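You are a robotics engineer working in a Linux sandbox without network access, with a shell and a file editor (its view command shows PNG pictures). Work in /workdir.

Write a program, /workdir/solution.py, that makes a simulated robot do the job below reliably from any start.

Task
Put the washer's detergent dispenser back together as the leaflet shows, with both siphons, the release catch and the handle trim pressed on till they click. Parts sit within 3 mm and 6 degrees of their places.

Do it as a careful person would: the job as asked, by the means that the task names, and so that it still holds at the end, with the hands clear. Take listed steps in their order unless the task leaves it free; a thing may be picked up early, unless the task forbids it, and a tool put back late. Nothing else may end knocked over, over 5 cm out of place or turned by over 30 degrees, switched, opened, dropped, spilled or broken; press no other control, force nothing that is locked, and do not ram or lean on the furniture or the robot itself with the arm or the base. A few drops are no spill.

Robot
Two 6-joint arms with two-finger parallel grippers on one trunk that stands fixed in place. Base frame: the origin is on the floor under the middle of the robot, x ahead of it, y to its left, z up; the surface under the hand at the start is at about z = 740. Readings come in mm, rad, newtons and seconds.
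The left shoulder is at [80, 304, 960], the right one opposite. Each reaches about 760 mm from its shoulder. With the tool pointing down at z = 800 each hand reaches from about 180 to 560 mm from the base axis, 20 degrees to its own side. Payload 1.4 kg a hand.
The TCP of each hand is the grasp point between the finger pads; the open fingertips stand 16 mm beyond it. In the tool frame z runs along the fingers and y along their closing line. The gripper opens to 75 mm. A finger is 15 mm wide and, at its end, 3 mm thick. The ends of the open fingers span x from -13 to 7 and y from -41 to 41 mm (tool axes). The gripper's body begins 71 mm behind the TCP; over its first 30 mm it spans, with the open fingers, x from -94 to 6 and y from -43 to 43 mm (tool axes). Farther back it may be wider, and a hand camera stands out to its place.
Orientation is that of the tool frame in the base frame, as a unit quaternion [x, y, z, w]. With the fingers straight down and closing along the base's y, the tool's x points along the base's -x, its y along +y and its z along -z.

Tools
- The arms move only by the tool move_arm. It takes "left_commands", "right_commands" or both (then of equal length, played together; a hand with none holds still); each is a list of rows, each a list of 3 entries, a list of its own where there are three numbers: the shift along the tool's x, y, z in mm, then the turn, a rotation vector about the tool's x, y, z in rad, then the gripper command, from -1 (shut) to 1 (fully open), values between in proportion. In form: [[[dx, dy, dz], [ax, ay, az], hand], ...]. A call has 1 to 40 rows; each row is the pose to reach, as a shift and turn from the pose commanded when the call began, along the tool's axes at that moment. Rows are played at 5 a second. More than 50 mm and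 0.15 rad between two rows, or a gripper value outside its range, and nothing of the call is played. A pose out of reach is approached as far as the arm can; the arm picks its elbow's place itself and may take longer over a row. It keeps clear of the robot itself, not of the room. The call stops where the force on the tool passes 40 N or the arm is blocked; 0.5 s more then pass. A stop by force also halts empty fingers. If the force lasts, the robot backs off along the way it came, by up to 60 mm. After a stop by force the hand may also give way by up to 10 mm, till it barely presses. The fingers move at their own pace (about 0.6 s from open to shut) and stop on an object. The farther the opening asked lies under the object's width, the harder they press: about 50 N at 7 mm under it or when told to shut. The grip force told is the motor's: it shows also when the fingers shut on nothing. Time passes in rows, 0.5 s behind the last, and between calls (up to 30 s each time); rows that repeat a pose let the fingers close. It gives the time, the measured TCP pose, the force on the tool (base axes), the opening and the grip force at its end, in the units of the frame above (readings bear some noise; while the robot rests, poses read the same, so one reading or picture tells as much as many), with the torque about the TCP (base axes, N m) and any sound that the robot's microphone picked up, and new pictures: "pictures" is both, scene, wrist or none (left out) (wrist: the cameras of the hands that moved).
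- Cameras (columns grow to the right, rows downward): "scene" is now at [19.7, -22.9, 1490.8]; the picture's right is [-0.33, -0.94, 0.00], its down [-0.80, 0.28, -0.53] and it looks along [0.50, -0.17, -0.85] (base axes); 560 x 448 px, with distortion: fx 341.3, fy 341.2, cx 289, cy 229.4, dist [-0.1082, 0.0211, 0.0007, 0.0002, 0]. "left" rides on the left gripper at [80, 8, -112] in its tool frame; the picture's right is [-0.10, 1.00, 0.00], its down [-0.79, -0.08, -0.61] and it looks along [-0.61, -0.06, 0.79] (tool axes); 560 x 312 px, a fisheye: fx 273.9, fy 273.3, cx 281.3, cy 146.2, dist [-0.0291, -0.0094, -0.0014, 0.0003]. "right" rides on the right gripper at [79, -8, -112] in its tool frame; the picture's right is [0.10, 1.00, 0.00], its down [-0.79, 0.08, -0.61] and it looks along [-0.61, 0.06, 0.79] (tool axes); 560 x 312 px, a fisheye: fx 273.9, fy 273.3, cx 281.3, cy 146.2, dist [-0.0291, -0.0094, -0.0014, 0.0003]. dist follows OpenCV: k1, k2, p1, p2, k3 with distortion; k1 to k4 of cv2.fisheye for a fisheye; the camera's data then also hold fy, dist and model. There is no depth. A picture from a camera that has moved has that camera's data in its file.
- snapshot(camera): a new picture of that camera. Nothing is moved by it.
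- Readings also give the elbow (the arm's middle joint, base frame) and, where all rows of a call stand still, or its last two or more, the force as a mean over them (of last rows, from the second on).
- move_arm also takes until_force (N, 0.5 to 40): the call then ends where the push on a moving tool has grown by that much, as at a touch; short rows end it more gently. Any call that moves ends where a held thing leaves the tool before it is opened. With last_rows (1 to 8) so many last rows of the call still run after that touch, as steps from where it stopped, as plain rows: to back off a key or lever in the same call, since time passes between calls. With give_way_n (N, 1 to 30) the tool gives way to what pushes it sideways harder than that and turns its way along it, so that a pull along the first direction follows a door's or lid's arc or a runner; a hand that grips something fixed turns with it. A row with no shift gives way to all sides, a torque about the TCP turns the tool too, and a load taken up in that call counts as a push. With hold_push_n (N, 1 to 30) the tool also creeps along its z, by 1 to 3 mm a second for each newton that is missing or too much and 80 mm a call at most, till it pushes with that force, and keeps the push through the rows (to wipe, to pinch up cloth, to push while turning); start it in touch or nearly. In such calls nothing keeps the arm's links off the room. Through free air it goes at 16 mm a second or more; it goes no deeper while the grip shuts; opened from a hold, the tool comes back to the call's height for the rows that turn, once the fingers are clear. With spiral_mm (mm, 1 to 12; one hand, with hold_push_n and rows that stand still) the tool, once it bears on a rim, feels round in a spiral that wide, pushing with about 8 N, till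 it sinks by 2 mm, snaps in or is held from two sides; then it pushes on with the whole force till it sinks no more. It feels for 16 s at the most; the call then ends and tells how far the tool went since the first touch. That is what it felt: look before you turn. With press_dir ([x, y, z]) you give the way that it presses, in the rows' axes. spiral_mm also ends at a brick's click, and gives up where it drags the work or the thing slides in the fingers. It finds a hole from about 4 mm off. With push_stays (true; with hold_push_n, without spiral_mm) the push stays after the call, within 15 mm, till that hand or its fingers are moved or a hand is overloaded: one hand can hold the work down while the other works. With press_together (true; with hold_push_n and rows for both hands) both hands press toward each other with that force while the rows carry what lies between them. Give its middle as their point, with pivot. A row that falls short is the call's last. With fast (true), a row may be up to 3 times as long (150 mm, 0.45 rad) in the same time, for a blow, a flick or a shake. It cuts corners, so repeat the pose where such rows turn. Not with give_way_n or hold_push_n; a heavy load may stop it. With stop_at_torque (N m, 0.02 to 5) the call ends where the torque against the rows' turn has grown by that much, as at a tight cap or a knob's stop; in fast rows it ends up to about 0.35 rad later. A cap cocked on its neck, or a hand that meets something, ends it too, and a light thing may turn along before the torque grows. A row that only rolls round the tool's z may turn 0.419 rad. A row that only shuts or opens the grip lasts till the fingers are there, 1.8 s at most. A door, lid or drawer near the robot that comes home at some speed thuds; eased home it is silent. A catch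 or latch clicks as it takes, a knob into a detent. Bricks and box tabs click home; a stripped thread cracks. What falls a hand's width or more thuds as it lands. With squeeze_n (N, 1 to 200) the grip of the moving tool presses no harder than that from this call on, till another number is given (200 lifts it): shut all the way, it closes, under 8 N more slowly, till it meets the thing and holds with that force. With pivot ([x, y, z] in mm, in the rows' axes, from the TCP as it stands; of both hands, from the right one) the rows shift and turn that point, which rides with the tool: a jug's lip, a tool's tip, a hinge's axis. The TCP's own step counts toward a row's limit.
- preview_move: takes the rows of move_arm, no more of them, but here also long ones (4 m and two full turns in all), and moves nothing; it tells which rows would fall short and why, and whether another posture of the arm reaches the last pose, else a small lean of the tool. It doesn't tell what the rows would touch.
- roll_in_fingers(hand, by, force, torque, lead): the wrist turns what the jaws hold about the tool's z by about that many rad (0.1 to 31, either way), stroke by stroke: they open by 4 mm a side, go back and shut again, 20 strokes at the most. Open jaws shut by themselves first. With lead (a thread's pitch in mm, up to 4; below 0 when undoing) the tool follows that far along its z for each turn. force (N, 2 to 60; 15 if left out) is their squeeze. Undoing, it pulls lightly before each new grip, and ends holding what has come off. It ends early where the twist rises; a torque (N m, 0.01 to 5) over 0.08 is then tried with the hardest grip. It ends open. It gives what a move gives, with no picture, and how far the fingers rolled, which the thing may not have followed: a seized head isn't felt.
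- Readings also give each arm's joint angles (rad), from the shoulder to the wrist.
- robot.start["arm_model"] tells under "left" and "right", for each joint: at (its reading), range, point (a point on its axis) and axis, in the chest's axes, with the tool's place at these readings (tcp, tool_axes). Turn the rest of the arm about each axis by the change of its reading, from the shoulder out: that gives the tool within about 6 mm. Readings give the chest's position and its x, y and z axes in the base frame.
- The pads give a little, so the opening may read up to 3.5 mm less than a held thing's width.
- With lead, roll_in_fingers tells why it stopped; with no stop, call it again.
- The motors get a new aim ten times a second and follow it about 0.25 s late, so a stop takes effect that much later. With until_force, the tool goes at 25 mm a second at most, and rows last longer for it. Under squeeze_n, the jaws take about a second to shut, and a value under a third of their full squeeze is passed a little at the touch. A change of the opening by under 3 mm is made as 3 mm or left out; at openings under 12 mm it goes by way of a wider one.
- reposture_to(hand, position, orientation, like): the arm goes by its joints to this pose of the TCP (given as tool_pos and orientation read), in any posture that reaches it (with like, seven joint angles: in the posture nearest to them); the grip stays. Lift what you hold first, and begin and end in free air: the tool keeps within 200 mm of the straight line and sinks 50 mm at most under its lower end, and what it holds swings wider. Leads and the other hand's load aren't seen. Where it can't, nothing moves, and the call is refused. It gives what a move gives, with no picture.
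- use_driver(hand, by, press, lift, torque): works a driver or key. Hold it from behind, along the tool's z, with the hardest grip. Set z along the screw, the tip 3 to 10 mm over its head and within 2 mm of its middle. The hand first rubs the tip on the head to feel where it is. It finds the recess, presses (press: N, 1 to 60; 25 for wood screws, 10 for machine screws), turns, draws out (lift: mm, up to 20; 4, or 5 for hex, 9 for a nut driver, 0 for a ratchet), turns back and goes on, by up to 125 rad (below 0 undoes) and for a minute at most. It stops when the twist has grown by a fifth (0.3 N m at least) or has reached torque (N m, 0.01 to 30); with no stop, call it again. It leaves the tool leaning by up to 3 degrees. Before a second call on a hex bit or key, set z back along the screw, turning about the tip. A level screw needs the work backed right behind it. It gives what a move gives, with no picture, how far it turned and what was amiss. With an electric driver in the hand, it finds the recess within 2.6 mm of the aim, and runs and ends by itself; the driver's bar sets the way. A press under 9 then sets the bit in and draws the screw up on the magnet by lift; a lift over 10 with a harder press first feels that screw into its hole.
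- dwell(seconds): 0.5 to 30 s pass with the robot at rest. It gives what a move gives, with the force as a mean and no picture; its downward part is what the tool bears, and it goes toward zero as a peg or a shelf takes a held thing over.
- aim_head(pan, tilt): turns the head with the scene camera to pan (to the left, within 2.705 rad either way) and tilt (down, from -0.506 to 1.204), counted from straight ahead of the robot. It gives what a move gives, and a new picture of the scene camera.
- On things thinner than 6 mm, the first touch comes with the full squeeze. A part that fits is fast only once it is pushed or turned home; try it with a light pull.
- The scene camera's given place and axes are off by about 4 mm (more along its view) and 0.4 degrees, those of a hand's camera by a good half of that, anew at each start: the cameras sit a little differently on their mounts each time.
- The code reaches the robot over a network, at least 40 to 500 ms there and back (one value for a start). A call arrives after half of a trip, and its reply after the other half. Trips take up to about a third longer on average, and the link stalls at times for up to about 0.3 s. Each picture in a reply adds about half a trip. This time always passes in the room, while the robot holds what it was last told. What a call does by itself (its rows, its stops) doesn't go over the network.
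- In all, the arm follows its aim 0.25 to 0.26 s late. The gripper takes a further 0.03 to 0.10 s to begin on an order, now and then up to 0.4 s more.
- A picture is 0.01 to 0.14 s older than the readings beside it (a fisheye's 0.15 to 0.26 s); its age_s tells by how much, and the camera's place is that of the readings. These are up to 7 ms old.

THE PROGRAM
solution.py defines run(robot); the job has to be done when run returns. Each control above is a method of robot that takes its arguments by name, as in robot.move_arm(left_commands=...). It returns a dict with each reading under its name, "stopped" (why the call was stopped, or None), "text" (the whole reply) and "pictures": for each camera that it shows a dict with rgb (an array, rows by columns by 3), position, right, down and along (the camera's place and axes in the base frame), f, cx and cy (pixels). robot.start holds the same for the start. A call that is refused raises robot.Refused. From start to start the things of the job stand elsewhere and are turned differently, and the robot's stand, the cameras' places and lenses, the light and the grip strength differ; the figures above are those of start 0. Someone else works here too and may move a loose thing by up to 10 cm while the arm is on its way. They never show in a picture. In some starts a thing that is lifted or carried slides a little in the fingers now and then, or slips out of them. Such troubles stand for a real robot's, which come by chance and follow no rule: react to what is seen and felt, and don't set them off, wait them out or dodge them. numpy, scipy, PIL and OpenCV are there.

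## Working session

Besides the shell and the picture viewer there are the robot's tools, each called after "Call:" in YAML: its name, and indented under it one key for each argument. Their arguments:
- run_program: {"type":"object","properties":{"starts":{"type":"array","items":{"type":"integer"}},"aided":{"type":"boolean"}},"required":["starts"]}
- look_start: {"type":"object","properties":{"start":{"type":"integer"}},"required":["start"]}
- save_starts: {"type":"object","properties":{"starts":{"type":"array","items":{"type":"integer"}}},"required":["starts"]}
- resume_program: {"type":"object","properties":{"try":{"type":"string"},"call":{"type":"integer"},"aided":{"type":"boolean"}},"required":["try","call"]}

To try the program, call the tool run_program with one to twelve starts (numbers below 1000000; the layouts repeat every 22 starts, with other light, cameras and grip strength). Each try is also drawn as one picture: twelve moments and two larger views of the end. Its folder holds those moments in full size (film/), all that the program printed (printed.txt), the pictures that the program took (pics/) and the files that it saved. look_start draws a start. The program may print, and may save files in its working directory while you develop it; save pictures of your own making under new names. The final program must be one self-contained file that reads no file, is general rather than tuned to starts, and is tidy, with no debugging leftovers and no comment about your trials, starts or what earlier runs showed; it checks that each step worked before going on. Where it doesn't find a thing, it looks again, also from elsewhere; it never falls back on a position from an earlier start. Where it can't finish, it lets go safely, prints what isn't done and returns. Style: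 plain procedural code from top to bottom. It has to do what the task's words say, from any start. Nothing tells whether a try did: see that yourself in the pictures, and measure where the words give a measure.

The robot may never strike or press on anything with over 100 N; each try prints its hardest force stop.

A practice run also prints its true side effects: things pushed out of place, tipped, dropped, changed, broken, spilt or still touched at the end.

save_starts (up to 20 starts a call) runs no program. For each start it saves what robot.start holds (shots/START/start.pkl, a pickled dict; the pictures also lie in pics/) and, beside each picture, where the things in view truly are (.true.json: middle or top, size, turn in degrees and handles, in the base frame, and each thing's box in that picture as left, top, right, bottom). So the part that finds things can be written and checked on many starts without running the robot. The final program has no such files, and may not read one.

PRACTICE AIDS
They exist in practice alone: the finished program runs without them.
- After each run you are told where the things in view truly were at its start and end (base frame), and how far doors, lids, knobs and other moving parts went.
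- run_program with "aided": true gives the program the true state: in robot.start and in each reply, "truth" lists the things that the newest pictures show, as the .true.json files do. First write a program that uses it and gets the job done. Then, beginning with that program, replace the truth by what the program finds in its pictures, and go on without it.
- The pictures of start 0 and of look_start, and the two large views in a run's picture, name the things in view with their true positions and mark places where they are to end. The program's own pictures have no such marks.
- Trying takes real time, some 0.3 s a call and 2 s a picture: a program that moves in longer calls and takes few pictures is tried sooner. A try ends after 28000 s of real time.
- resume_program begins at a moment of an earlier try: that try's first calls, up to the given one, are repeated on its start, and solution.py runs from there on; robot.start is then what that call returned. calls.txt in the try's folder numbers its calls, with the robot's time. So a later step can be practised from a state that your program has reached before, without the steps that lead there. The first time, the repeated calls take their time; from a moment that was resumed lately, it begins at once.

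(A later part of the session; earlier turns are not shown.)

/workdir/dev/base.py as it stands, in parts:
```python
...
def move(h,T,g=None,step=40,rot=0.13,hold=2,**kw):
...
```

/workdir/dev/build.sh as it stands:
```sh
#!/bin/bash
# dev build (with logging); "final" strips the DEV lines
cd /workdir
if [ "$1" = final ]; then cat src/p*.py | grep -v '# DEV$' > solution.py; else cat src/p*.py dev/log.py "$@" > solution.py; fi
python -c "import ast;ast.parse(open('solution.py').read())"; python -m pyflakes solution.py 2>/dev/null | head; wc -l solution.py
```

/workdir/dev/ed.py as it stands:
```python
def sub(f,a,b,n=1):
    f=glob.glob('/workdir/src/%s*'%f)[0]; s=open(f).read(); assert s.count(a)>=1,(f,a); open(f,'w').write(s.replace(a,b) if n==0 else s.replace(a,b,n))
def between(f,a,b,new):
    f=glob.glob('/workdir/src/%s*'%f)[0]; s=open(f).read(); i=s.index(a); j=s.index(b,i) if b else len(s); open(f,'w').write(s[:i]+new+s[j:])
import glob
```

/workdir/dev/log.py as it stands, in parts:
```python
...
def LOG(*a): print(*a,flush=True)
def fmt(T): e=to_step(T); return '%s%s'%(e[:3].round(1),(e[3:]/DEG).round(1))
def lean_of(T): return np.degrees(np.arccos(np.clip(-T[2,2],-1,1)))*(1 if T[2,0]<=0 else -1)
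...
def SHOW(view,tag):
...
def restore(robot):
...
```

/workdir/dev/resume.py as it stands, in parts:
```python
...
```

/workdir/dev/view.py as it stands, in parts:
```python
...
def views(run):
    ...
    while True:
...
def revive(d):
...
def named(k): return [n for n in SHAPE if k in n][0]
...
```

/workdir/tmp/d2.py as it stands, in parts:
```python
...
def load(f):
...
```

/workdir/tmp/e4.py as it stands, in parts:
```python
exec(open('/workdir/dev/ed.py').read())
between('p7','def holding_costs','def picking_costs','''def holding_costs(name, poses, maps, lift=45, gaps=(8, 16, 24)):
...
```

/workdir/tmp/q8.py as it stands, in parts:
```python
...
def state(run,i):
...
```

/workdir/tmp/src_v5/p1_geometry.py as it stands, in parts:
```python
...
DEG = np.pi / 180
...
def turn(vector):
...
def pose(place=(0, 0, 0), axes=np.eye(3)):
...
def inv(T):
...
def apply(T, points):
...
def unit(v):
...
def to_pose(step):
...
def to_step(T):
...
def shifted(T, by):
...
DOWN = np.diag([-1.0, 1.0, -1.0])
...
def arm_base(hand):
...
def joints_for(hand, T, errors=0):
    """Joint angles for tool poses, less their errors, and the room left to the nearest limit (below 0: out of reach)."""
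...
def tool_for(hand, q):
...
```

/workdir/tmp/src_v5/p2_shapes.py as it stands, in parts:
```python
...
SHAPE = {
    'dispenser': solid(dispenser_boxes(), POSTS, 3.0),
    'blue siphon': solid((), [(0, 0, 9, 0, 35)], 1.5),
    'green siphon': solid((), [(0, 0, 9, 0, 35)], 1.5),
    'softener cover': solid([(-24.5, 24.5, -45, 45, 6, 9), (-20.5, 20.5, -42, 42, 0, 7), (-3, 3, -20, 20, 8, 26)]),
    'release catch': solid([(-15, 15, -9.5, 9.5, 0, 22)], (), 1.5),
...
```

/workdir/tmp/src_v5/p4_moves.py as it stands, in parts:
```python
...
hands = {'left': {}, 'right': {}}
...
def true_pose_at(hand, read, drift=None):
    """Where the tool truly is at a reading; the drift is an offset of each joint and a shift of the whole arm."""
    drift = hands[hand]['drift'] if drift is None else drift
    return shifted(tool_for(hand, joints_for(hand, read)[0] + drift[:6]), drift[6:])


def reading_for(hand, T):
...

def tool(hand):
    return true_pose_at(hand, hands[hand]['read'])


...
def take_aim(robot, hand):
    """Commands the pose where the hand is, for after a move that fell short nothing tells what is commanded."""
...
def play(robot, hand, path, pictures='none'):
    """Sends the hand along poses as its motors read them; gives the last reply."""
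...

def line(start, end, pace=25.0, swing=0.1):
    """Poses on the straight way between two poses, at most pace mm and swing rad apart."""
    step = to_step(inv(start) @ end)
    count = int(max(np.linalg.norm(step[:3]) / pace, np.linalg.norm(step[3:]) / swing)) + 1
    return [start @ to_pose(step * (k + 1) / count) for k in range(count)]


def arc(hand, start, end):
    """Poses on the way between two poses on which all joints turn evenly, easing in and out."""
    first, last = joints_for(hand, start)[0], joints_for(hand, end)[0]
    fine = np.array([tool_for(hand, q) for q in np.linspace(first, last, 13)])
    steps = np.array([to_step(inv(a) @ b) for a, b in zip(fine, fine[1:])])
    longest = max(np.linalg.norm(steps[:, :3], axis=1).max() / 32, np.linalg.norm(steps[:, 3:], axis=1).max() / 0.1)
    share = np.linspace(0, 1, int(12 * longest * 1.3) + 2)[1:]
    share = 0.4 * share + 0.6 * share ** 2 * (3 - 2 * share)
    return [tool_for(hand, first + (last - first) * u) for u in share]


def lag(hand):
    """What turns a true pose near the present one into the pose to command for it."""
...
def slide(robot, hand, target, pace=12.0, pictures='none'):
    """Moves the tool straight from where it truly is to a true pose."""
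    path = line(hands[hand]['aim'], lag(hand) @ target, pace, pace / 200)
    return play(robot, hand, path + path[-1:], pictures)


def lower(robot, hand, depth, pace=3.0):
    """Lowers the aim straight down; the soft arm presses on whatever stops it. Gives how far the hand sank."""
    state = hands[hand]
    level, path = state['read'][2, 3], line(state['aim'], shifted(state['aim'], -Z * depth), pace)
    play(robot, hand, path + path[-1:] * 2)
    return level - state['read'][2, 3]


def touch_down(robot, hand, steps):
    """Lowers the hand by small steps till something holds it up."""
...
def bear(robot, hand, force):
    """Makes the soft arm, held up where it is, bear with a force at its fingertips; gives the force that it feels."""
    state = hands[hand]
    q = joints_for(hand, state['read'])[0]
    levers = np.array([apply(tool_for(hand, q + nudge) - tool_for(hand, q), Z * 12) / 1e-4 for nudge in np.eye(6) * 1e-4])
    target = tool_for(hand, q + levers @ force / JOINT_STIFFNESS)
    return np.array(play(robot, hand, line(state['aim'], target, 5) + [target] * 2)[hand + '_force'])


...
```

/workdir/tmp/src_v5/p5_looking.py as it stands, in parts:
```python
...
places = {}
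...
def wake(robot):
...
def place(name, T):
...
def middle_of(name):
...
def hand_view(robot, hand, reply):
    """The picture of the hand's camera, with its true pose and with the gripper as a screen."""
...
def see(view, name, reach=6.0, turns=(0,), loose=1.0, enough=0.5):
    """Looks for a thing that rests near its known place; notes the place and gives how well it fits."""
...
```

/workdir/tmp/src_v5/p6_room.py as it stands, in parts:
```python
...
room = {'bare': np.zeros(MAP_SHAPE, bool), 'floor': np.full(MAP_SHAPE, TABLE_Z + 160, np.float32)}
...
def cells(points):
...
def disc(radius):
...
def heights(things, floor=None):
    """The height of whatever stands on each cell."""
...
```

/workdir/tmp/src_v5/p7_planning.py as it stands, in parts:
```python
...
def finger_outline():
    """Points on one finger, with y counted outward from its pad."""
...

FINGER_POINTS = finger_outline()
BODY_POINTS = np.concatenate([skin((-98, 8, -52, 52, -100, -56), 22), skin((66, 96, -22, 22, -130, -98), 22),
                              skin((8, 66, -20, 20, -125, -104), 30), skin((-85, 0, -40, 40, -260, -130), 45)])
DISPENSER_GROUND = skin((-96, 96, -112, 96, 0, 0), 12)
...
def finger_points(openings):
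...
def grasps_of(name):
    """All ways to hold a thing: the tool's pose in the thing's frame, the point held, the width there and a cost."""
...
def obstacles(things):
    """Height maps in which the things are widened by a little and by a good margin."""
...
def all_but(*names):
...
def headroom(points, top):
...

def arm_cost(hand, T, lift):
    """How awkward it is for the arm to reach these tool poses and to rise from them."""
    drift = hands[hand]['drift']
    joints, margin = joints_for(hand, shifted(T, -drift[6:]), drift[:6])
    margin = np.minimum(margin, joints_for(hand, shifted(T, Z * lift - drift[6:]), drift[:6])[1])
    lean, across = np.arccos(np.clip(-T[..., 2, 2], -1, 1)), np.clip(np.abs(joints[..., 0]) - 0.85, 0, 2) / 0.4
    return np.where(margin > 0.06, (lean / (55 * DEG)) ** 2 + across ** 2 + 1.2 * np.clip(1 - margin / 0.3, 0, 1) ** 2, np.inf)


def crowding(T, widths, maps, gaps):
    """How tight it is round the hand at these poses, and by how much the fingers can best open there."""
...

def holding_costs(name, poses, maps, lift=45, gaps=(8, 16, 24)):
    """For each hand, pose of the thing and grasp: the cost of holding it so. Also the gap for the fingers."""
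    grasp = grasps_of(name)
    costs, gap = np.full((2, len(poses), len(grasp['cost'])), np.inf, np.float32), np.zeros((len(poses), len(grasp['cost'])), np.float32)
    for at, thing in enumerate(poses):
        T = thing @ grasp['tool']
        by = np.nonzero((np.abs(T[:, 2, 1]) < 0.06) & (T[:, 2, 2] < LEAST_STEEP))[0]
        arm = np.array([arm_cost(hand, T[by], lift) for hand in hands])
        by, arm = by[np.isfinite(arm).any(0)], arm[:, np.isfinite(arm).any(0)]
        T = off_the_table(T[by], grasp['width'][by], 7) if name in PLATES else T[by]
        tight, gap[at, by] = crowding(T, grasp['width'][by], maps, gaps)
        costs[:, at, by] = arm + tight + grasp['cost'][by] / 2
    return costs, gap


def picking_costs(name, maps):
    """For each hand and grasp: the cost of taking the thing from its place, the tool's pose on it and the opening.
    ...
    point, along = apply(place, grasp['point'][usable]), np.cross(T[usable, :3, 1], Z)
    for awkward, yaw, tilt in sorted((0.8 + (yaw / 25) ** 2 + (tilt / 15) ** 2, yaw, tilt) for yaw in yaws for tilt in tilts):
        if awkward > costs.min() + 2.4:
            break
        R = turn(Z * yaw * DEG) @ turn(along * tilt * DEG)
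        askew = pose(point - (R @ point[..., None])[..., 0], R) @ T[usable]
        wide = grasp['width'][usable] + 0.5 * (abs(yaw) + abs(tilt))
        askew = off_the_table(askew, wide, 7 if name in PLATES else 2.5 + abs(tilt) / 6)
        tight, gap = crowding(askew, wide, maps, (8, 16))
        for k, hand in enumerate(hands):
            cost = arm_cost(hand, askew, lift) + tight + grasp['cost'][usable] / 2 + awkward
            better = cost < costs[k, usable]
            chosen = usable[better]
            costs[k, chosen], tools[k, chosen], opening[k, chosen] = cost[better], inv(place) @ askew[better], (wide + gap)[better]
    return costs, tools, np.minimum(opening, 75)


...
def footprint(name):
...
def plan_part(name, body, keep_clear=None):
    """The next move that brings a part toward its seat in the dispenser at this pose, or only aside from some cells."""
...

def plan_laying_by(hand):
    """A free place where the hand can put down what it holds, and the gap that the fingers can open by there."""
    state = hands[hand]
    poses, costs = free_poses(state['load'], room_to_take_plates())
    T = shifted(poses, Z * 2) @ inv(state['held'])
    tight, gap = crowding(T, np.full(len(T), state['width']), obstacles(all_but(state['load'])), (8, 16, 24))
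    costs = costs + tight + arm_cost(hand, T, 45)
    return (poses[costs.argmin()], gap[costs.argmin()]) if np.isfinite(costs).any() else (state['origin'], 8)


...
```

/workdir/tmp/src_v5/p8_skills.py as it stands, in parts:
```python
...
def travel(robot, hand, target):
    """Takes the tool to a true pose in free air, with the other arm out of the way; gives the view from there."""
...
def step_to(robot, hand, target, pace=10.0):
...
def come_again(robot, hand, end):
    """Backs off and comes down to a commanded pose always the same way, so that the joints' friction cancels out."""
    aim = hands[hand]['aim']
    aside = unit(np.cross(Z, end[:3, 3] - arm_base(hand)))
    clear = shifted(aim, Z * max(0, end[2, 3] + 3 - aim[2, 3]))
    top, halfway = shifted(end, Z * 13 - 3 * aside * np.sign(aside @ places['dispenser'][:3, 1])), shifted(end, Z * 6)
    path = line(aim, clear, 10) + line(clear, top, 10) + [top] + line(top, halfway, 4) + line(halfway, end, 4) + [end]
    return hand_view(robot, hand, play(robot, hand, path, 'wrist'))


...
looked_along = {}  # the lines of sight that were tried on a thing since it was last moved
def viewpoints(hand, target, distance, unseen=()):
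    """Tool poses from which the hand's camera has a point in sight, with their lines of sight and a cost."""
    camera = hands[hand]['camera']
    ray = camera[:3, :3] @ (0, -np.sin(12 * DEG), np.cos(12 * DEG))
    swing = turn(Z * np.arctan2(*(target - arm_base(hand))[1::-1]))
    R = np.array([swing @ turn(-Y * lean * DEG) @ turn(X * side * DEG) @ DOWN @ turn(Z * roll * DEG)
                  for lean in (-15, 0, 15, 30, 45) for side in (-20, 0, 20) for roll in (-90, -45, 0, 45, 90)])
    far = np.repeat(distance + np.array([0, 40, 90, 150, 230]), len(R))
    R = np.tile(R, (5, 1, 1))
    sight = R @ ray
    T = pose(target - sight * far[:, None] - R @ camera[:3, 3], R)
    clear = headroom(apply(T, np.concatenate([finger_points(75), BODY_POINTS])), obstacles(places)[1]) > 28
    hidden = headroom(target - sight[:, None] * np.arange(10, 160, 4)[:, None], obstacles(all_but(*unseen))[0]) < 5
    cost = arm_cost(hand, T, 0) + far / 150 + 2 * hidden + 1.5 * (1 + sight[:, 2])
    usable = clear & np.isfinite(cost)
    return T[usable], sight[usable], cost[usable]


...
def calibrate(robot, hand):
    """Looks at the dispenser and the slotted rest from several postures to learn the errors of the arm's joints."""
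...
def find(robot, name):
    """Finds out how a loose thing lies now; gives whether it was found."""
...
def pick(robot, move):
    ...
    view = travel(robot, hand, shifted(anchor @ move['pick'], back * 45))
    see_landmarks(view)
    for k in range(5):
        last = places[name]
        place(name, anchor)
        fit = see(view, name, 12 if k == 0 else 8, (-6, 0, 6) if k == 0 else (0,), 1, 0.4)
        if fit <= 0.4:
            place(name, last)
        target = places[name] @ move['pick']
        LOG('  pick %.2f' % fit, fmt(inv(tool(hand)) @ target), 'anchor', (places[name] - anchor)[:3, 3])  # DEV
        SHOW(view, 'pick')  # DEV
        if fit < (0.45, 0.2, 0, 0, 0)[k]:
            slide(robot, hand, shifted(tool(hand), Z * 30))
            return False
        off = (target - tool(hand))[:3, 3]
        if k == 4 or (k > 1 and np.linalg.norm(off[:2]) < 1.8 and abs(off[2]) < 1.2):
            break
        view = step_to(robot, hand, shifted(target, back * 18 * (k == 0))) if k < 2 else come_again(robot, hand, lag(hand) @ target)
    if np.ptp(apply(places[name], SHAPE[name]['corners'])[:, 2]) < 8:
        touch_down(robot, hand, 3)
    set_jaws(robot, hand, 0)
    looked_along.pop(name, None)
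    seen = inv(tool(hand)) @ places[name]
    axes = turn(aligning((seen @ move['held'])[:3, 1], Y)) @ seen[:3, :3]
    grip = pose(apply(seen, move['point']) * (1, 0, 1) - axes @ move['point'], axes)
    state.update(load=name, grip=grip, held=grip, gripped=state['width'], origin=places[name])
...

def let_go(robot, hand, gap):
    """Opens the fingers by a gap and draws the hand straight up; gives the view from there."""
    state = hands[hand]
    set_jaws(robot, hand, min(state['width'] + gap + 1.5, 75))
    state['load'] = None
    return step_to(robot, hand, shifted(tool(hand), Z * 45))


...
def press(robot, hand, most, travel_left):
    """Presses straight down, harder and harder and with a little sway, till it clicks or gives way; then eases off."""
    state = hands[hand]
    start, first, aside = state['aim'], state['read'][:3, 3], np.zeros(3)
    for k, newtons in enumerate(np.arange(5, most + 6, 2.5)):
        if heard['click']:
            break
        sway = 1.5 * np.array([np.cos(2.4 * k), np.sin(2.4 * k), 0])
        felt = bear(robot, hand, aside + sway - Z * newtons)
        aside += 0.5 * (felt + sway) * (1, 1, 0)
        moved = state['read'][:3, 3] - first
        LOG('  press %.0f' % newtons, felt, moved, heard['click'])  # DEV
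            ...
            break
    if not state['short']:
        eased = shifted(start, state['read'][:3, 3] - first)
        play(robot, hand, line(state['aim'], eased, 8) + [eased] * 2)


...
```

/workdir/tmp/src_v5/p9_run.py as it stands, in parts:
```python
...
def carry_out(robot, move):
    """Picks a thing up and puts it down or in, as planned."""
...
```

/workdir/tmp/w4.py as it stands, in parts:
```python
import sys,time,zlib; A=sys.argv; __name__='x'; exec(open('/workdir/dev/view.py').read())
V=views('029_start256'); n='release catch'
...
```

View /workdir/tmp/v.png

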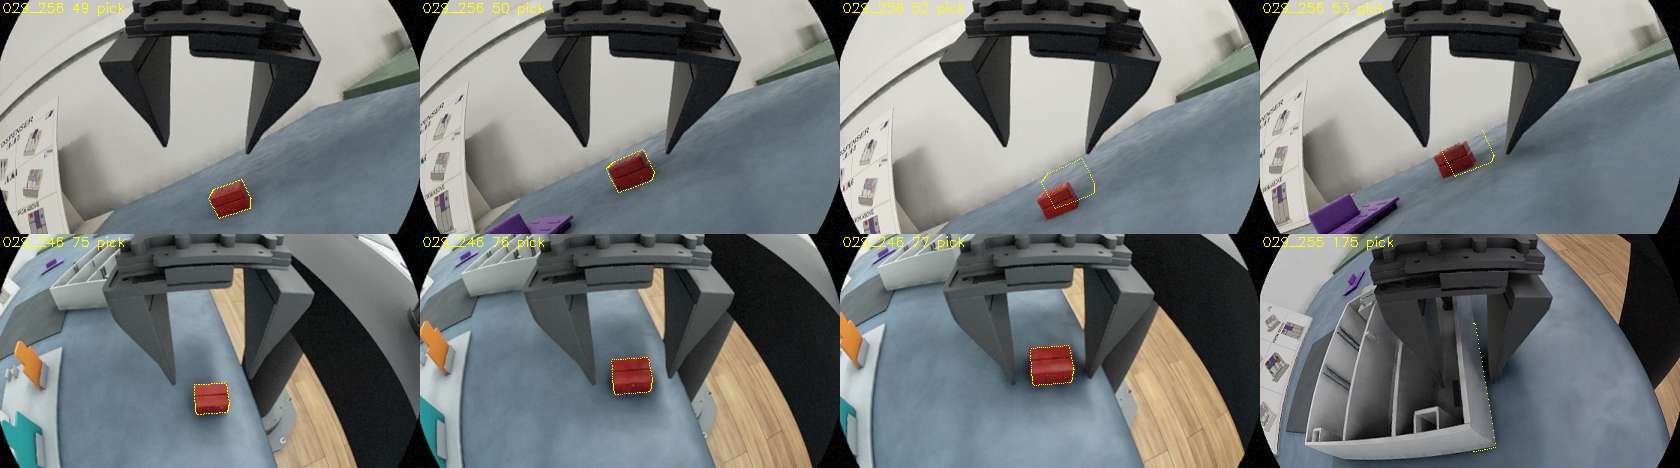

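```bash
cd /workdir && cat > tmp/e.py <<'E'
exec(open('/workdir/dev/ed.py').read())
between('p4','def line(start','def arc(','''def line(hand, start, end, pace):
    """Poses on the straight way between two poses, pace mm apart, or closer where the joints have to turn far."""
    step = to_step(inv(start) @ end)
    turns = np.abs(joints_for(hand, end)[0] - joints_for(hand, start)[0]).max()
    count = int(max(np.linalg.norm(step[:3]), 200 * np.linalg.norm(step[3:]), 200 * turns) / pace) + 1
    return [start @ to_pose(step * (k + 1) / count) for k in range(count)]


''')
sub('p4',"line(hands[hand]['aim'], lag(hand) @ target, pace, pace / 200)","line(hand, hands[hand]['aim'], lag(hand) @ target, pace)")
sub('p4',"line(state['aim'], shifted","line(hand, state['aim'], shifted")
sub('p4',"line(state['aim'], target, 5)","line(hand, state['aim'], target, 5)")
sub('p4','''def tool(hand):''','''def room_to_move(hand, T):
    """The joint angles for true tool poses, and the room left to the nearest limit."""
    drift = hands[hand]['drift']
    return joints_for(hand, shifted(T, -drift[6:]), drift[:6])


def within_reach(hand, T):
    """A true pose, drawn in a little where it lies at the very end of the arm's reach."""
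    nearer = shifted(T, unit((arm_base(hand) - T[:3, 3]) * (1, 1, 0)) * np.arange(20)[:, None])
    return nearer[np.argmax(room_to_move(hand, nearer)[1] > 0.04)]


def tool(hand):''')
sub('p4','''    drift = hands[hand]['drift']
    return tool_for(hand, joints_for(hand, shifted(T, -drift[6:]), drift[:6])[0])''','''    return tool_for(hand, room_to_move(hand, T)[0])''')
sub('p7','''    drift = hands[hand]['drift']
    joints, margin = joints_for(hand, shifted(T, -drift[6:]), drift[:6])
    margin = np.minimum(margin, joints_for(hand, shifted(T, Z * lift - drift[6:]), drift[:6])[1])
''','''    joints, margin = room_to_move(hand, T)
    margin = np.minimum(margin, room_to_move(hand, shifted(T, Z * lift))[1])
''')
sub('p7','''def arm_cost(''','''def postures(hand, target, leans, sides, rolls):
    """The tool's axes for an arm that points at a target, leaned outward and aside and rolled by so many degrees."""
    swing = turn(Z * np.arctan2(*(target - arm_base(hand))[1::-1]))
    return np.array([swing @ turn(-Y * lean * DEG) @ turn(X * side * DEG) @ DOWN @ turn(Z * roll * DEG)
                     for lean in leans for side in sides for roll in rolls])


def arm_cost(''')
sub('p7','''def plan_laying_by(''','''def fingertip_poses(name):
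    """Ways to rest the shut fingertips on top of a thing, best first: rows of cost, hand and the tool's pose."""
    sides = places[name][:3, :3] * SHAPE[name]['size']
    spots = middle_of(name) + np.outer((0, -0.2, 0.2), sides[:, np.linalg.norm(sides[:2], axis=0).argmax()])
    spots[:, 2] = cv2.dilate(heights({name: places[name]}), disc(2))[cells(spots)]
    around, whole, found = obstacles(all_but(name))[0], obstacles(places)[1], []
    for hand in hands:
        R = postures(hand, spots[0], range(0, 71, 5), (-10, 0, 10), range(-115, 116, 23))
        tips = R @ (1.5, 0, 16) * (1, 1, 0) + Z * (finger_points(0) @ R[:, 2].T).min(0)[:, None]
        for spot, off_middle in zip(spots, (0, 0.7, 0.7)):
            T = pose(spot - tips, R)
            body = headroom(apply(T, BODY_POINTS), whole)
            cost = arm_cost(hand, T, 35) + off_middle + np.clip(1 - body / 15, 0, 1)
            usable = np.isfinite(cost) & (body > 3) & (headroom(apply(T, finger_points(0)), around) > 1)
            found += [(cost[k], hand, T[k]) for k in np.nonzero(usable)[0]]
    return sorted(found, key=lambda row: row[0])[:60]


def plan_dragging(name):
    """How to draw a thing that is hard to take to where that is easier: the hand, its pose on the thing and the way."""
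    start, maps, touches = places[name], obstacles(all_but(name)), fingertip_poses(name)
    body, points = apply(start, footprint(name)), np.concatenate([finger_points(0), BODY_POINTS])
    best, plan = np.inf, None
    for way in [turn(Z * angle) @ X * length for angle in np.arange(12) * np.pi / 6 for length in (45, 90)]:
        steps = np.linspace(0.3, 1, 6)[:, None, None] * way
        if (maps[0][cells(body + steps)] > body[:, 2].min() + 3).any() or not room['table'][cells(body + 1.3 * way)].all():
            continue
        free = [row for row in touches if np.isfinite(arm_cost(row[1], shifted(row[2], way), 35))
                and headroom(apply(row[2], points) + steps, maps[0]).min() > 1]
        if free:
            places[name] = shifted(start, way)
            cost = free[0][0] + min(picking_costs(name, maps)[0].min(), 20) + 2 * np.mean(~room['bare'][cells(body + way)])
            places[name] = start
            if cost < best:
                best, plan = cost, (free[0][1], inv(start) @ free[0][2], way)
    LOG('plan drag', name, '%.1f' % best, len(touches), plan and (plan[0], lean_of(start @ plan[1]), room_to_move(plan[0], start @ plan[1]), plan[2]))  # DEV
    return plan


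def plan_laying_by(''')
sub('p8','''    path = line(aim, clear, 10) + line(clear, top, 10) + [top] + line(top, halfway, 4) + line(halfway, end, 4) + [end]
''','''    path = line(hand, aim, clear, 12) + line(hand, clear, top, 12) + [top] + line(hand, top, halfway, 5) + line(hand, halfway, end, 5) + [end]
''')
sub('p8',"line(state['aim'], eased, 8)","line(hand, state['aim'], eased, 8)")
between('p8',"    swing = turn(Z * np.arctan2(*(target","    far = np.repeat","    R = postures(hand, target, (-15, 0, 15, 30, 45), (-20, 0, 20), (-90, -45, 0, 45, 90))\n")
sub('p8',"        target = places[name] @ move['pick']\n","        target = within_reach(hand, places[name] @ move['pick'])\n")
sub('p8',"view = step_to(robot, hand, shifted(target, back * 18 * (k == 0))) if","view = step_to(robot, hand, shifted(target, back * 18 * (k == 0)), 10 - 3 * k) if")
sub('p8','''def let_go(''','''def drag(robot, name):
    """Draws a thing that is hard to take over the table with the shut fingertips; gives whether there was a way to try."""
    plan = plan_dragging(name)
    if plan is None:
        return False
    hand, touch, way = plan
    calibrate(robot, hand)
    hands[hand]['opening'] = 0.0
    view = travel(robot, hand, shifted(places[name] @ touch, Z * 35))
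    for height in (18, 6):
        fit = see(view, name, 12, (-6, 0, 6), 1, 0.4)
        LOG('  drag %.2f' % fit, fmt(inv(tool(hand)) @ places[name] @ touch))  # DEV
        SHOW(view, 'drag')  # DEV
        if fit < 0.3 and height > 10:
            return True
        view = step_to(robot, hand, shifted(within_reach(hand, places[name] @ touch), Z * height), 7)
    SHOW(view, 'drag')  # DEV
    touch_down(robot, hand, 5)
    bear(robot, hand, -Z * 3)
    SHOW(hand_view(robot, hand, {}), 'drag')  # DEV
    slide(robot, hand, shifted(tool(hand), way), 7)
    SHOW(hand_view(robot, hand, {}), 'drag')  # DEV
    play(robot, hand, line(hand, hands[hand]['aim'], shifted(hands[hand]['read'], Z * 45), 10))
    place(name, shifted(places[name], way))
    looked_along.pop(name, None)
    return True


def let_go(''')
E
python tmp/e.py && cat > dev/r1.py <<'E'

def run(robot):
    wake(robot); restore(robot)
    for h in hands: take_aim(robot,h)
    n='release catch'
    find(robot,n); drag(robot,n)
    for k in range(3):
        find(robot,n); m=plan_part(n,places['dispenser'])
        if m: carry_out(robot,m); break
        drag(robot,n)
    LOG('t=%.0f' % NOW[0], '\n' + '.' * 2500)
E
cat > tmp/r2.py <<'E'
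import sys,zlib,time; A=sys.argv; __name__='x'; exec(open('/workdir/dev/view.py').read())
for a in A[1:]:
    run,i,n=a.split(':'); V=views(run.replace('_','_start')); v=revive(V[int(i)]); room.update(pickle.loads(zlib.decompress(V[int(i)]['room']))); n=named(n)
    t=time.time(); print(a,middle_of(n)); plan_dragging(n); print('%.1fs'%(time.time()-t))
E
python tmp/r2.py 029_256:48:catch 029_256:55:catch 027_213:98:catch 029_256:99:flap 029_244:99:flap 029_248:148:baffle 029_243:98:panel 029_246:138:panel
```

```text
029_256:48:catch [716.04 -85.67 750.76]
plan drag release catch 2.2 60 ('right', np.float64(55.60725490002222), (array([ 0.32,  1.35,  0.93,  0.04,  1.39, -1.61]), np.float64(0.27558735483319197)), array([-77.94, -45.  ,   0.  ]))
6.0s
029_256:55:catch [718.77 -87.04 750.66]
plan drag release catch 2.2 60 ('right', np.float64(55.60725490002221), (array([ 0.32,  1.36,  0.9 ,  0.06,  1.39, -1.61]), np.float64(0.25356688679022055)), array([-77.94, -45.  ,   0.  ]))
5.9s
027_213:98:catch [ 773.05 -257.5   750.6 ]
plan drag release catch 1.4 60 ('right', np.float64(-50.00000000000001), (array([ 0.14,  1.32,  0.87,  0.03,  1.62, -1.55]), np.float64(0.2626748758447326)), array([-90.,   0.,   0.]))
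4.4s
029_256:99:flap [460.38 410.1  743.27]
plan drag gel flap inf 60 None
0.1s
029_244:99:flap [508.78 -48.74 748.42]
plan drag gel flap 20.9 60 ('left', np.float64(-20.000000000000032), (array([0.59, 1.04, 1.19, 0.53, 1.55, 1.52]), np.float64(0.535421161296961)), array([77.94, 45.  ,  0.  ]))
0.3s
029_248:148:baffle [442.68  16.11 742.88]
plan drag bleach baffle inf 60 None
0.1s
029_243:98:panel [586.06 315.6  760.09]
plan drag front panel inf 60 None
0.1s
029_246:138:panel [ 347.46 -172.02  754.6 ]
plan drag front panel 3.5 60 ('right', np.float64(-0.0), (array([ 0.51,  0.53,  2.  ,  0.58,  1.55, -0.7 ]), np.float64(0.9518943304076873)), array([ -0., -90.,   0.]))
0.9s
```

```bash
cd /workdir; python dev/resume.py 029_start256 48 dev/r1.py
```

```text
1998 solution.py
/workdir/runs/029_start256 (0.0, '86 355.3 s move_arm')
```

Call:
resume_program:
  try: "029_start256"
  call: 86
  aided: true

```text
start 256: the program crashed; ended at 355 s after 0 calls; force stops 0; side effects: none; picture: runs/030_start256/film.png
truly, at the start (base frame, mm): detergent dispenser middle [542.0, 242.0, 768.0], turned -88.0 degrees; gel flap middle [528.0, 570.0, 779.0], turned -124.0 degrees; bleach baffle middle [472.0, 487.0, 779.0], turned -124.0 degrees; softener cover middle [654.0, 10.0, 753.0], turned 53.0 degrees; front panel middle [307.0, 285.0, 776.0], turned -81.0 degrees; blue siphon middle [549.0, -13.0, 749.0], turned -159.0 degrees; green siphon middle [337.0, -99.0, 749.0], turned 13.0 degrees; release catch middle [711.0, -89.0, 751.0], turned 67.0 degrees; handle trim middle [477.0, 64.0, 747.0], turned 134.0 degrees; drying mat middle [532.0, 242.0, 741.0], turned -88.0 degrees; slotted rest middle [533.0, 506.0, 750.0], turned -124.0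 degrees
truly, at the end (base frame, mm): detergent dispenser middle [461.0, 280.0, 768.0], turned 0.0 degrees; gel flap middle [528.0, 570.0, 779.0], turned -124.0 degrees; bleach baffle middle [472.0, 487.0, 779.0], turned -124.0 degrees; softener cover middle [654.0, 10.0, 753.0], turned 53.0 degrees; front panel middle [307.0, 285.0, 776.0], turned -81.0 degrees; blue siphon middle [432.0, 0.0, 757.0], turned 88.0 degrees; green siphon middle [337.0, -99.0, 749.0], turned 13.0 degrees; release catch middle [711.0, -89.0, 751.0], turned 67.0 degrees; handle trim middle [477.0, 64.0, 747.0], turned 134.0 degrees; drying mat middle [532.0, 242.0, 741.0], turned -88.0 degrees; slotted rest middle [533.0, 506.0, 750.0], turned -124.0 degrees
Traceback (most recent call last):
  File "solution.py", line 1990, in run
    wake(robot); restore(robot)
    ~~~~^^^^^^^
  File "solution.py", line 663, in wake
    state.update(camera=inv(state['read']) @ make_view(robot.start['pictures'][hand])['pose'], mount_known=spread(2.5, 0.01))
                                                       ~~~~~~~~~~~~~~~~~~~~~~~^^^^^^
KeyError: 'left'
```

```bash
cd /workdir && sed -i 's/wake(robot); restore(robot)/restore(robot)/; /take_aim/d' dev/r1.py && python dev/resume.py 029_start256 48 dev/r1.py
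```

```text
1997 solution.py
/workdir/runs/029_start256 (0.0, '86 355.3 s move_arm')
```

Call:
resume_program:
  try: "029_start256"
  call: 86
  aided: true

```text
start 256: the program ran to its end; ended at 425 s after 23 calls; force stops 0; side effects: none; picture: runs/031_start256/film.png
truly, at the start (base frame, mm): detergent dispenser middle [542.0, 242.0, 768.0], turned -88.0 degrees; gel flap middle [528.0, 570.0, 779.0], turned -124.0 degrees; bleach baffle middle [472.0, 487.0, 779.0], turned -124.0 degrees; softener cover middle [654.0, 10.0, 753.0], turned 53.0 degrees; front panel middle [307.0, 285.0, 776.0], turned -81.0 degrees; blue siphon middle [549.0, -13.0, 749.0], turned -159.0 degrees; green siphon middle [337.0, -99.0, 749.0], turned 13.0 degrees; release catch middle [711.0, -89.0, 751.0], turned 67.0 degrees; handle trim middle [477.0, 64.0, 747.0], turned 134.0 degrees; drying mat middle [532.0, 242.0, 741.0], turned -88.0 degrees; slotted rest middle [533.0, 506.0, 750.0], turned -124.0 degrees
truly, at the end (base frame, mm): detergent dispenser middle [461.0, 280.0, 768.0], turned 0.0 degrees; gel flap middle [528.0, 570.0, 779.0], turned -124.0 degrees; bleach baffle middle [472.0, 487.0, 779.0], turned -124.0 degrees; softener cover middle [654.0, 10.0, 753.0], turned 53.0 degrees; front panel middle [307.0, 285.0, 776.0], turned -81.0 degrees; blue siphon middle [432.0, 0.0, 757.0], turned 88.0 degrees; green siphon middle [337.0, -99.0, 749.0], turned 13.0 degrees; release catch middle [713.0, -102.0, 751.0], turned 58.0 degrees; handle trim middle [477.0, 64.0, 747.0], turned 134.0 degrees; drying mat middle [532.0, 242.0, 741.0], turned -88.0 degrees; slotted rest middle [533.0, 506.0, 750.0], turned -124.0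 degrees
.......................................................................................................................................................................................................................................................................................................................................................................................................................................................................................................................................................................................................................................................................................................................................................................................................................................................................................................................................................................................................................................................................................................................................................................................................................................................................................................................................................................................................................................................................................................................................................................................................................................................................................................................................................................................................................................................................................................................................................................................................................................................................................................................................................................................................................................................................................................................................................................................................................................................................................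............................................................................................................
```

```bash
cd /workdir && cut -c1-220 runs/031_start256/printed.txt | grep -v '^\.\.\.'; python tmp/mv.py 420 4 031_256:1,2,3,4,5,6,7,8:catch*; python - <<'E'
import pickle,numpy as np
np.set_printoptions(precision=1,suppress=True)
f=open('/workdir/runs/031_start256/calls.pkl','rb')
while True:
    try: c=pickle.load(f)
    except EOFError: break
    print('%.1f'%c['time'],c['read'][:3,3],c['aim'][:3,3],c['force'])
E
```

```text
inspect release catch right 1.00 [717.4 -88.6 750.7] [-0. -0.  1.]
#0 mouth release catch 22.0 0.14
plan drag release catch 2.2 60 ('right', np.float64(55.60725490002222), (array([ 0.3,  1.3,  0.9,  0. ,  1.4, -1.6]), np.float64(0.2716324403179419)), array([-77.9, -45. ,   0. ]))
  drag 0.97 [ 3.9 31.5 27.1][-0.1  0.5  0.3]
#1   drag 0.92 [ 2.3 11.4 12.8][ 0.1 -0.1 -0.4]
#2 #3 #4 #5 inspect release catch right 1.00 [ 687.6 -101.1  750.7] [-0. -0.  1.]
#6 mouth release catch 22.0 0.22
inspect release catch right 1.00 [ 687.3 -103.   751. ] [-0. -0.  1.]
#7 mouth release catch 22.0 0.04
plan release catch 6.9 right w30+28 lean 51->50 skew 18 roll 33->-66 m 0.48 0.71 to [295.  90.] up [0. 0. 1.] yaw -60 gap 24
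  pick 0.96 [24.8 -3.8 46.1][-0.1  0.  -0.8] anchor [2.5 3.3 1.4]
#8   pick 0.85 [ 2.9  1.5 18. ][ 0.6 -0.5  0.8] anchor [2.  4.6 0.7]
#9   pick 0.82 [ 1.9 -0.5  2.3][-1.3  0.9 -0.8] anchor [3.6 5.9 2.4]
#10   pick 0.69 [-3.4  0.7 -1.3][-1.   0.4 -0.8] anchor [3.  5.9 2.3]
#11   pick 0.68 [0.8 0.  0.6][ 0.3 -0.1  0.5] anchor [3.6 5.9 2.6]
#12   shut 0.0 [-1.2 -0.  -1.9][-0.  -1.3  0. ]
t=425 
356.7 [ 662.5 -137.5  803. ] [ 662.9 -138.7  800.1] [-1.5, 0.0, 0.7]
366.1 [715.6 -99.8 781.6] [ 716.2 -100.6  778.4] [-0.3, -0.2, 0.2]
367.9 [716.3 -99.7 756.9] [ 717.5 -100.3  754.5] [-1.4, -0.4, 1.0]
369.2 [719.8 -98.5 746.6] [720.2 -99.9 743.3] [0.1, 0.2, -1.9]
370.8 [720.4 -98.7 743.4] [720.2 -99.9 739.3] [-0.5, 0.1, 0.8]
372.2 [720.4 -98.7 738.9] [720.2 -99.9 735.3] [-2.4, -0.3, 1.1]
373.6 [722.4 -98.4 739.3] [720.2 -99.9 731.3] [5.9, 1.7, -1.7]
376.1 [720.1 -98.4 737.9] [ 699.9 -105.3  704.4] [0.7, 0.1, 2.8]
381.3 [ 622.4 -149.2  720.8] [ 624.6 -150.   725. ] [1.1, 0.3, 0.4]
383.2 [ 622.  -149.3  762.6] [ 622.4 -149.2  765.8] [0.7, 0.0, -1.0]
385.9 [ 621.8 -151.7  786.4] [ 620.6 -151.2  783.9] [-0.8, -0.6, 0.1]
398.4 [598.5 -84.6 861. ] [599.4 -85.6 865. ] [6.5, 2.3, -0.4]
399.8 [601.2 -83.1 864.9] [602.2 -85.1 868.2] [8.2, 2.6, 0.9]
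409.9 [ 665.1 -112.2  786.9] [ 663.6 -110.8  782.3] [-0.3, -0.9, -0.8]
411.7 [ 671.8 -109.   751.4] [ 672.4 -107.8  748.9] [-2.3, -1.3, 0.6]
413.7 [ 685.9 -106.2  742.3] [ 683.2 -106.4  734.3] [4.4, 1.5, 0.4]
416.0 [ 684.4 -105.9  735.7] [ 683.4 -106.5  731.2] [-2.2, 0.1, 0.9]
418.4 [ 686.3 -106.2  740.4] [ 685.  -106.7  734.6] [-0.8, -0.8, 0.7]
420.9 [ 686.6 -106.1  737. ] [ 685.  -106.7  734.6] [-0.2, -0.3, 0.2]
423.1 [ 686.9 -104.9  737. ] [ 685.  -106.7  734.6] [-0.4, -0.6, -0.3]
425.0 [ 693.2 -102.6  782.7] [ 691.3 -104.7  779.1] [6.4, 2.8, 0.0]
```

View /workdir/tmp/v.png

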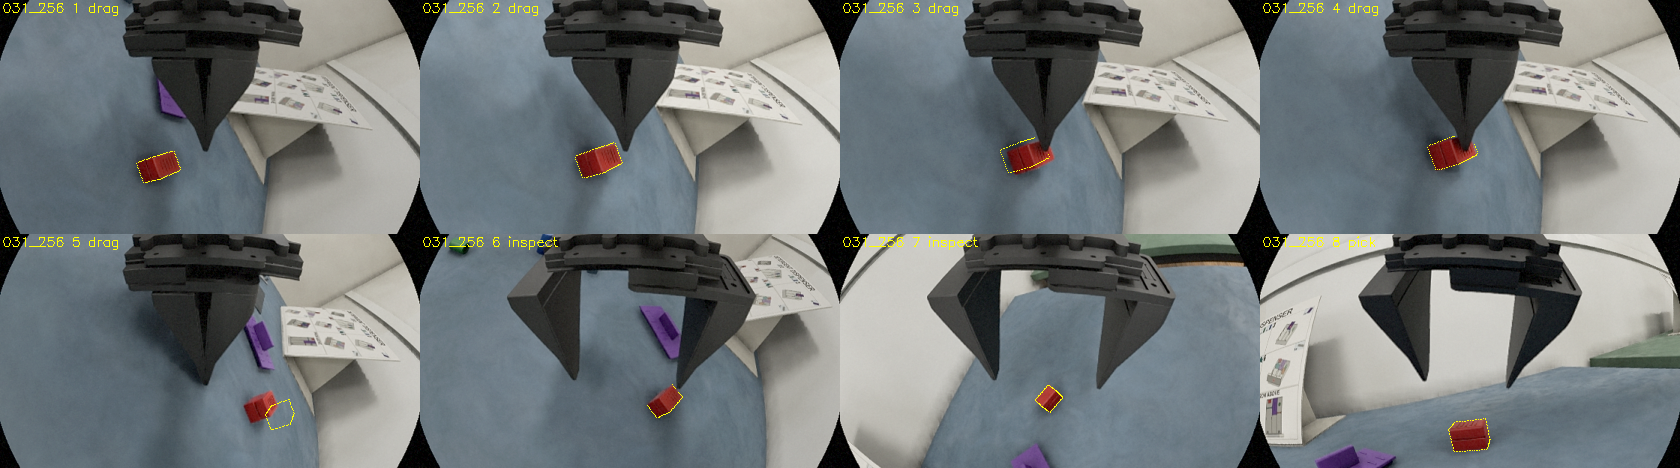

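```bash
cd /workdir && python tmp/mv.py 420 4 031_256:9,10,11,12:catch% ; python - <<'E'
import sys,zlib; A=sys.argv; __name__='x'; exec(open('/workdir/dev/view.py').read())
V=views('031_start256'); n='release catch'
for i in range(len(V)):
    v=revive(V[i]); t=[t for t in V[i]['truth'] if t['name']==n][0]
    print(i,V[i]['tag'],t['centre'],t['yaw'],t['tilt'],'seen',middle_of(n),'tip',apply(tool('right'),Z*16))
m=V[12]['move']; print(m['point'],m['opening'],fmt(inv(m['held'])@m['pick']))
T=tool('right'); 
for s in (1,-1): print(apply(inv(places[n])@T,[(-4,s*29,16),(7,s*29,16),(7,s*29,0)]))
E
```

```text
0 inspect [711.0, -89.0, 751.0] 67.0 0 seen [717.37 -88.56 750.67] tip [ 664.54 -126.19  820.51]
1 drag [711.0, -89.0, 751.0] 67.0 0 seen [721.01 -86.82 751.82] tip [715.85 -86.51 806.43]
2 drag [711.0, -89.0, 751.0] 67.0 0 seen [722.23 -86.61 751.6 ] tip [717.47 -86.11 781.5 ]
3 drag [711.0, -89.0, 751.0] 67.0 0 seen [722.23 -86.61 751.6 ] tip [721.15 -84.83 771.44]
4 drag [711.0, -89.0, 751.0] 67.0 0 seen [722.23 -86.61 751.6 ] tip [721.73 -84.63 762.81]
5 drag [682.0, -104.0, 751.0] 66.0 0 seen [722.23 -86.61 751.6 ] tip [ 628.82 -135.86  737.71]
6 inspect [682.0, -104.0, 751.0] 66.0 0 seen [ 687.57 -101.11  750.65] tip [ 624.42 -140.55  794.56]
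7 inspect [682.0, -104.0, 751.0] 66.0 0 seen [ 687.32 -102.95  750.98] tip [600.95 -73.85 872.38]
8 pick [682.0, -104.0, 751.0] 66.0 0 seen [689.82 -99.59 752.35] tip [ 670.41 -103.88  805.  ]
9 pick [682.0, -104.0, 751.0] 66.0 0 seen [689.32 -98.38 751.7 ] tip [ 678.2  -100.16  769.42]
10 pick [682.0, -104.0, 751.0] 66.0 0 seen [690.88 -97.07 753.44] tip [691.93 -97.6  761.29]
11 pick [682.0, -104.0, 751.0] 66.0 0 seen [690.36 -97.07 753.25] tip [690.84 -96.92 754.51]
12 pick [682.0, -104.0, 751.0] 66.0 0 seen [690.9  -97.01 753.6 ] tip [692.51 -97.24 759.29]
[ 0  0 17] 58.5 [-0.1 -4.2  0.6][-17.2   1.3   5.1]
[[27.67  0.92 27.09]
 [28.49  8.26 18.94]
 [23.65 19.84 28.87]]
[[-27.44  -9.39  12.23]
 [-26.61  -2.05   4.08]
 [-31.46   9.52  14.01]]
```

View /workdir/tmp/v.png

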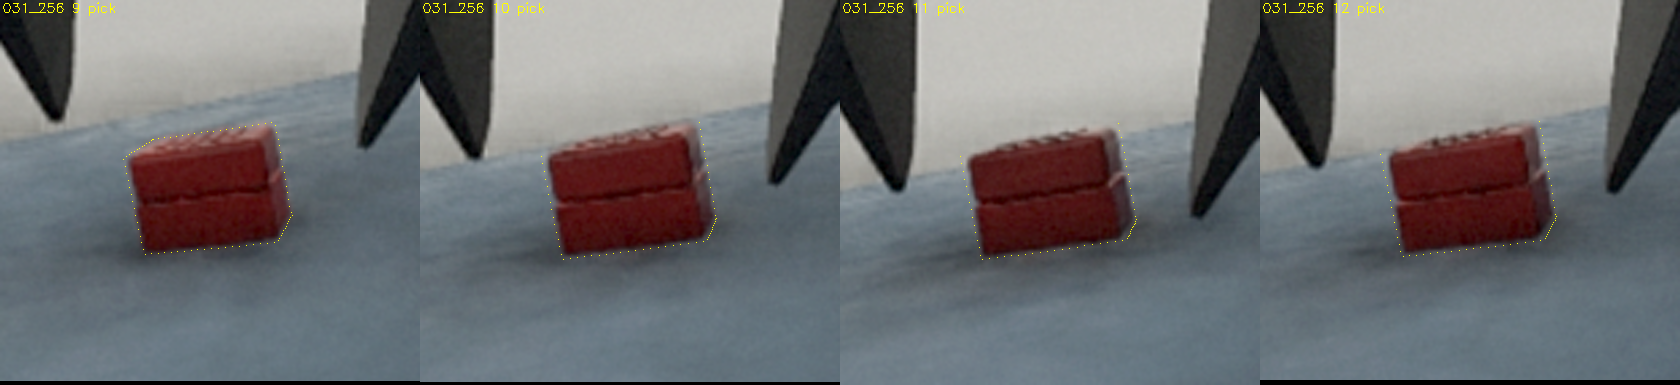

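```bash
cd /workdir && cat > tmp/e.py <<'E'
exec(open('/workdir/dev/ed.py').read())
sub('p7','''def holding_costs(''','''def slim_bite(name, by, tools):
    """A cost for grasps, with the tool at these poses in the thing's frame, in which a pad gets little more than an edge."""
    grasp, boxes = grasps_of(name), SHAPE[name]['bulk']
    point, across = grasp['point'][by, None], np.abs(grasp['tool'][by, None, :3, 1]) < 0.9
    held = ((point > boxes[:, 0::2] - 1) & (point < boxes[:, 1::2] + 1)).all(-1)
    wanted = np.minimum(np.where(across, (boxes[:, 1::2] - boxes[:, 0::2]) / 2, np.inf).min(-1), 6)
    bites = []
    for sign in (-1, 1):
        pad = apply(tools, PAD_POINTS + sign * Y * grasp['width'][by, None, None] / 2)[:, :, None]
        inside = np.where(across[:, None], np.minimum(pad - boxes[:, 0::2], boxes[:, 1::2] - pad), np.inf).min(-1).max(1)
        bites.append(np.where(held, inside / wanted, -1).max(1))
    return 8 * np.clip(1 - np.minimum(*bites), 0, 2) ** 2


def holding_costs(''')
sub('p7','''FINGER_POINTS = finger_outline()
''','''FINGER_POINTS = finger_outline()
PAD_POINTS = np.array([(x, 0, z) for x in (-4, -1, 2, 4.5, 7) for z in (16, 14, 12, 9, 6)])
''')
sub('p7',"cost = arm_cost(hand, askew, lift) + tight + grasp['cost'][usable] / 2 + awkward","cost = arm_cost(hand, askew, lift) + tight + grasp['cost'][usable] / 2 + awkward + slim")
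sub('p7',"        tight, gap = crowding(askew, wide, maps, (8, 16))\n","        tight, gap = crowding(askew, wide, maps, (8, 16))\n        slim = slim_bite(name, usable, inv(place) @ askew)\n")
E
python tmp/e.py; cat > tmp/r3.py <<'E'
import sys,zlib,time; A=sys.argv; __name__='x'; exec(open('/workdir/dev/view.py').read())
# bite of all skewed picks that were made, with outcome
import re
for d in sorted(glob.glob('/workdir/runs/02[89]_*')+glob.glob('/workdir/runs/031_*')):
    V=views(d.split('/')[-1]); last=None
    for i,x in enumerate(V):
        m=x.get('move')
        if x['tag']!='pick' or m is None or V[i-1]['tag']=='pick': continue
        j=i
        while j<len(V) and V[j]['tag']=='pick': j+=1
        ok=j<len(V) and V[j]['tag']=='lifted'
        g=grasps_of(m['name']); k=np.nonzero((np.abs(g['tool']-m['held']).max((1,2))<1e-6)&(np.abs(g['point']-m['point']).max(1)<1e-6))[0]
        if not len(k): continue
        c=slim_bite(m['name'],k[:1],m['pick'][None])[0]; sk=np.degrees(np.linalg.norm(to_step(inv(m['pick'])@m['held'])[3:]))
        if c>0.5 or not ok: print(d[-12:],i,m['name'],'w',m['width'],'skew %.0f slim %.1f'%(sk,c),'OK' if ok else 'FAIL')
E
python tmp/r3.py
```

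```text
028_start220 14 blue siphon w 18 skew 0 slim 0.0 FAIL
028_start220 156 gel flap w 4 skew 0 slim 0.0 FAIL
028_start220 159 gel flap w 22 skew 0 slim 0.9 OK
028_start223 131 handle trim w 16 skew 23 slim 2.7 OK
028_start227 12 blue siphon w 18 skew 0 slim 0.0 FAIL
028_start227 17 green siphon w 18 skew 0 slim 0.0 FAIL
028_start227 44 blue siphon w 18 skew 0 slim 0.0 FAIL
028_start227 47 blue siphon w 18 skew 0 slim 0.0 FAIL
028_start227 50 blue siphon w 18 skew 0 slim 0.0 FAIL
028_start227 53 blue siphon w 18 skew 0 slim 0.0 FAIL
028_start227 56 blue siphon w 18 skew 0 slim 0.0 FAIL
028_start227 58 blue siphon w 18 skew 0 slim 0.0 FAIL
028_start227 190 handle trim w 16 skew 23 slim 2.7 OK
028_start229 24 blue siphon w 18 skew 0 slim 0.0 FAIL
028_start234 30 blue siphon w 18 skew 0 slim 0.0 FAIL
028_start234 48 blue siphon w 18 skew 0 slim 0.0 FAIL
028_start234 65 blue siphon w 18 skew 0 slim 0.0 FAIL
028_start234 83 blue siphon w 18 skew 0 slim 0.0 FAIL
028_start234 101 blue siphon w 18 skew 0 slim 0.0 FAIL
028_start234 119 blue siphon w 18 skew 0 slim 0.0 FAIL
028_start234 137 blue siphon w 18 skew 0 slim 0.0 FAIL
028_start234 156 blue siphon w 18 skew 0 slim 0.0 FAIL
028_start234 173 blue siphon w 18 skew 0 slim 0.0 FAIL
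028_start234 192 blue siphon w 18 skew 0 slim 0.0 FAIL
028_start234 210 blue siphon w 18 skew 0 slim 0.0 FAIL
028_start234 228 blue siphon w 18 skew 0 slim 0.0 FAIL
028_start238 177 front panel w 16 skew 0 slim 0.0 FAIL
029_start243 89 front panel w 5 skew 0 slim 32.0 FAIL
029_start243 146 bleach baffle w 22 skew 0 slim 0.9 OK
029_start244 141 bleach baffle w 22 skew 0 slim 1.0 FAIL
029_start244 149 bleach baffle w 22 skew 0 slim 1.0 OK
029_start245 12 blue siphon w 18 skew 0 slim 0.0 FAIL
029_start245 65 handle trim w 16 skew 23 slim 2.7 OK
029_start245 93 front panel w 5 skew 0 slim 32.0 FAIL
029_start245 102 front panel w 5 skew 10 slim 32.0 FAIL
029_start245 105 front panel w 5 skew 0 slim 32.0 FAIL
029_start246 120 front panel w 5 skew 0 slim 32.0 FAIL
029_start246 129 front panel w 5 skew 0 slim 32.0 FAIL
029_start246 131 front panel w 5 skew 0 slim 32.0 FAIL
029_start246 133 front panel w 5 skew 0 slim 32.0 FAIL
029_start246 173 handle trim w 16 skew 0 slim 0.0 FAIL
029_start246 179 bleach baffle w 4 skew 0 slim 0.0 FAIL
029_start246 208 bleach baffle w 22 skew 0 slim 0.9 OK
029_start246 216 bleach baffle w 22 skew 0 slim 1.3 OK
029_start246 225 bleach baffle w 22 skew 0 slim 0.9 OK
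029_start248 82 front panel w 5 skew 10 slim 32.0 OK
029_start248 97 gel flap w 22 skew 0 slim 1.0 OK
029_start248 125 front panel w 5 skew 0 slim 32.0 OK
029_start250 92 front panel w 5 skew 14 slim 32.0 FAIL
029_start250 98 front panel w 5 skew 0 slim 32.0 FAIL
029_start255 98 gel flap w 22 skew 0 slim 1.0 OK
029_start255 130 front panel w 5 skew 0 slim 32.0 FAIL
029_start255 136 front panel w 5 skew 0 slim 32.0 FAIL
029_start255 143 front panel w 5 skew 0 slim 32.0 FAIL
029_start255 145 front panel w 5 skew 0 slim 32.0 FAIL
029_start255 169 handle trim w 16 skew 10 slim 0.0 FAIL
029_start255 171 handle trim w 16 skew 20 slim 4.4 FAIL
029_start255 177 handle trim w 16 skew 16 slim 0.0 FAIL
029_start256 49 release catch w 30 skew 32 slim 15.4 FAIL
029_start256 84 front panel w 5 skew 0 slim 32.0 OK
029_start257 87 front panel w 5 skew 0 slim 32.0 OK
029_start257 111 gel flap w 22 skew 0 slim 0.9 OK
029_start257 173 bleach baffle w 22 skew 0 slim 1.0 OK
031_start256 8 release catch w 30 skew 18 slim 0.1 FAIL
```

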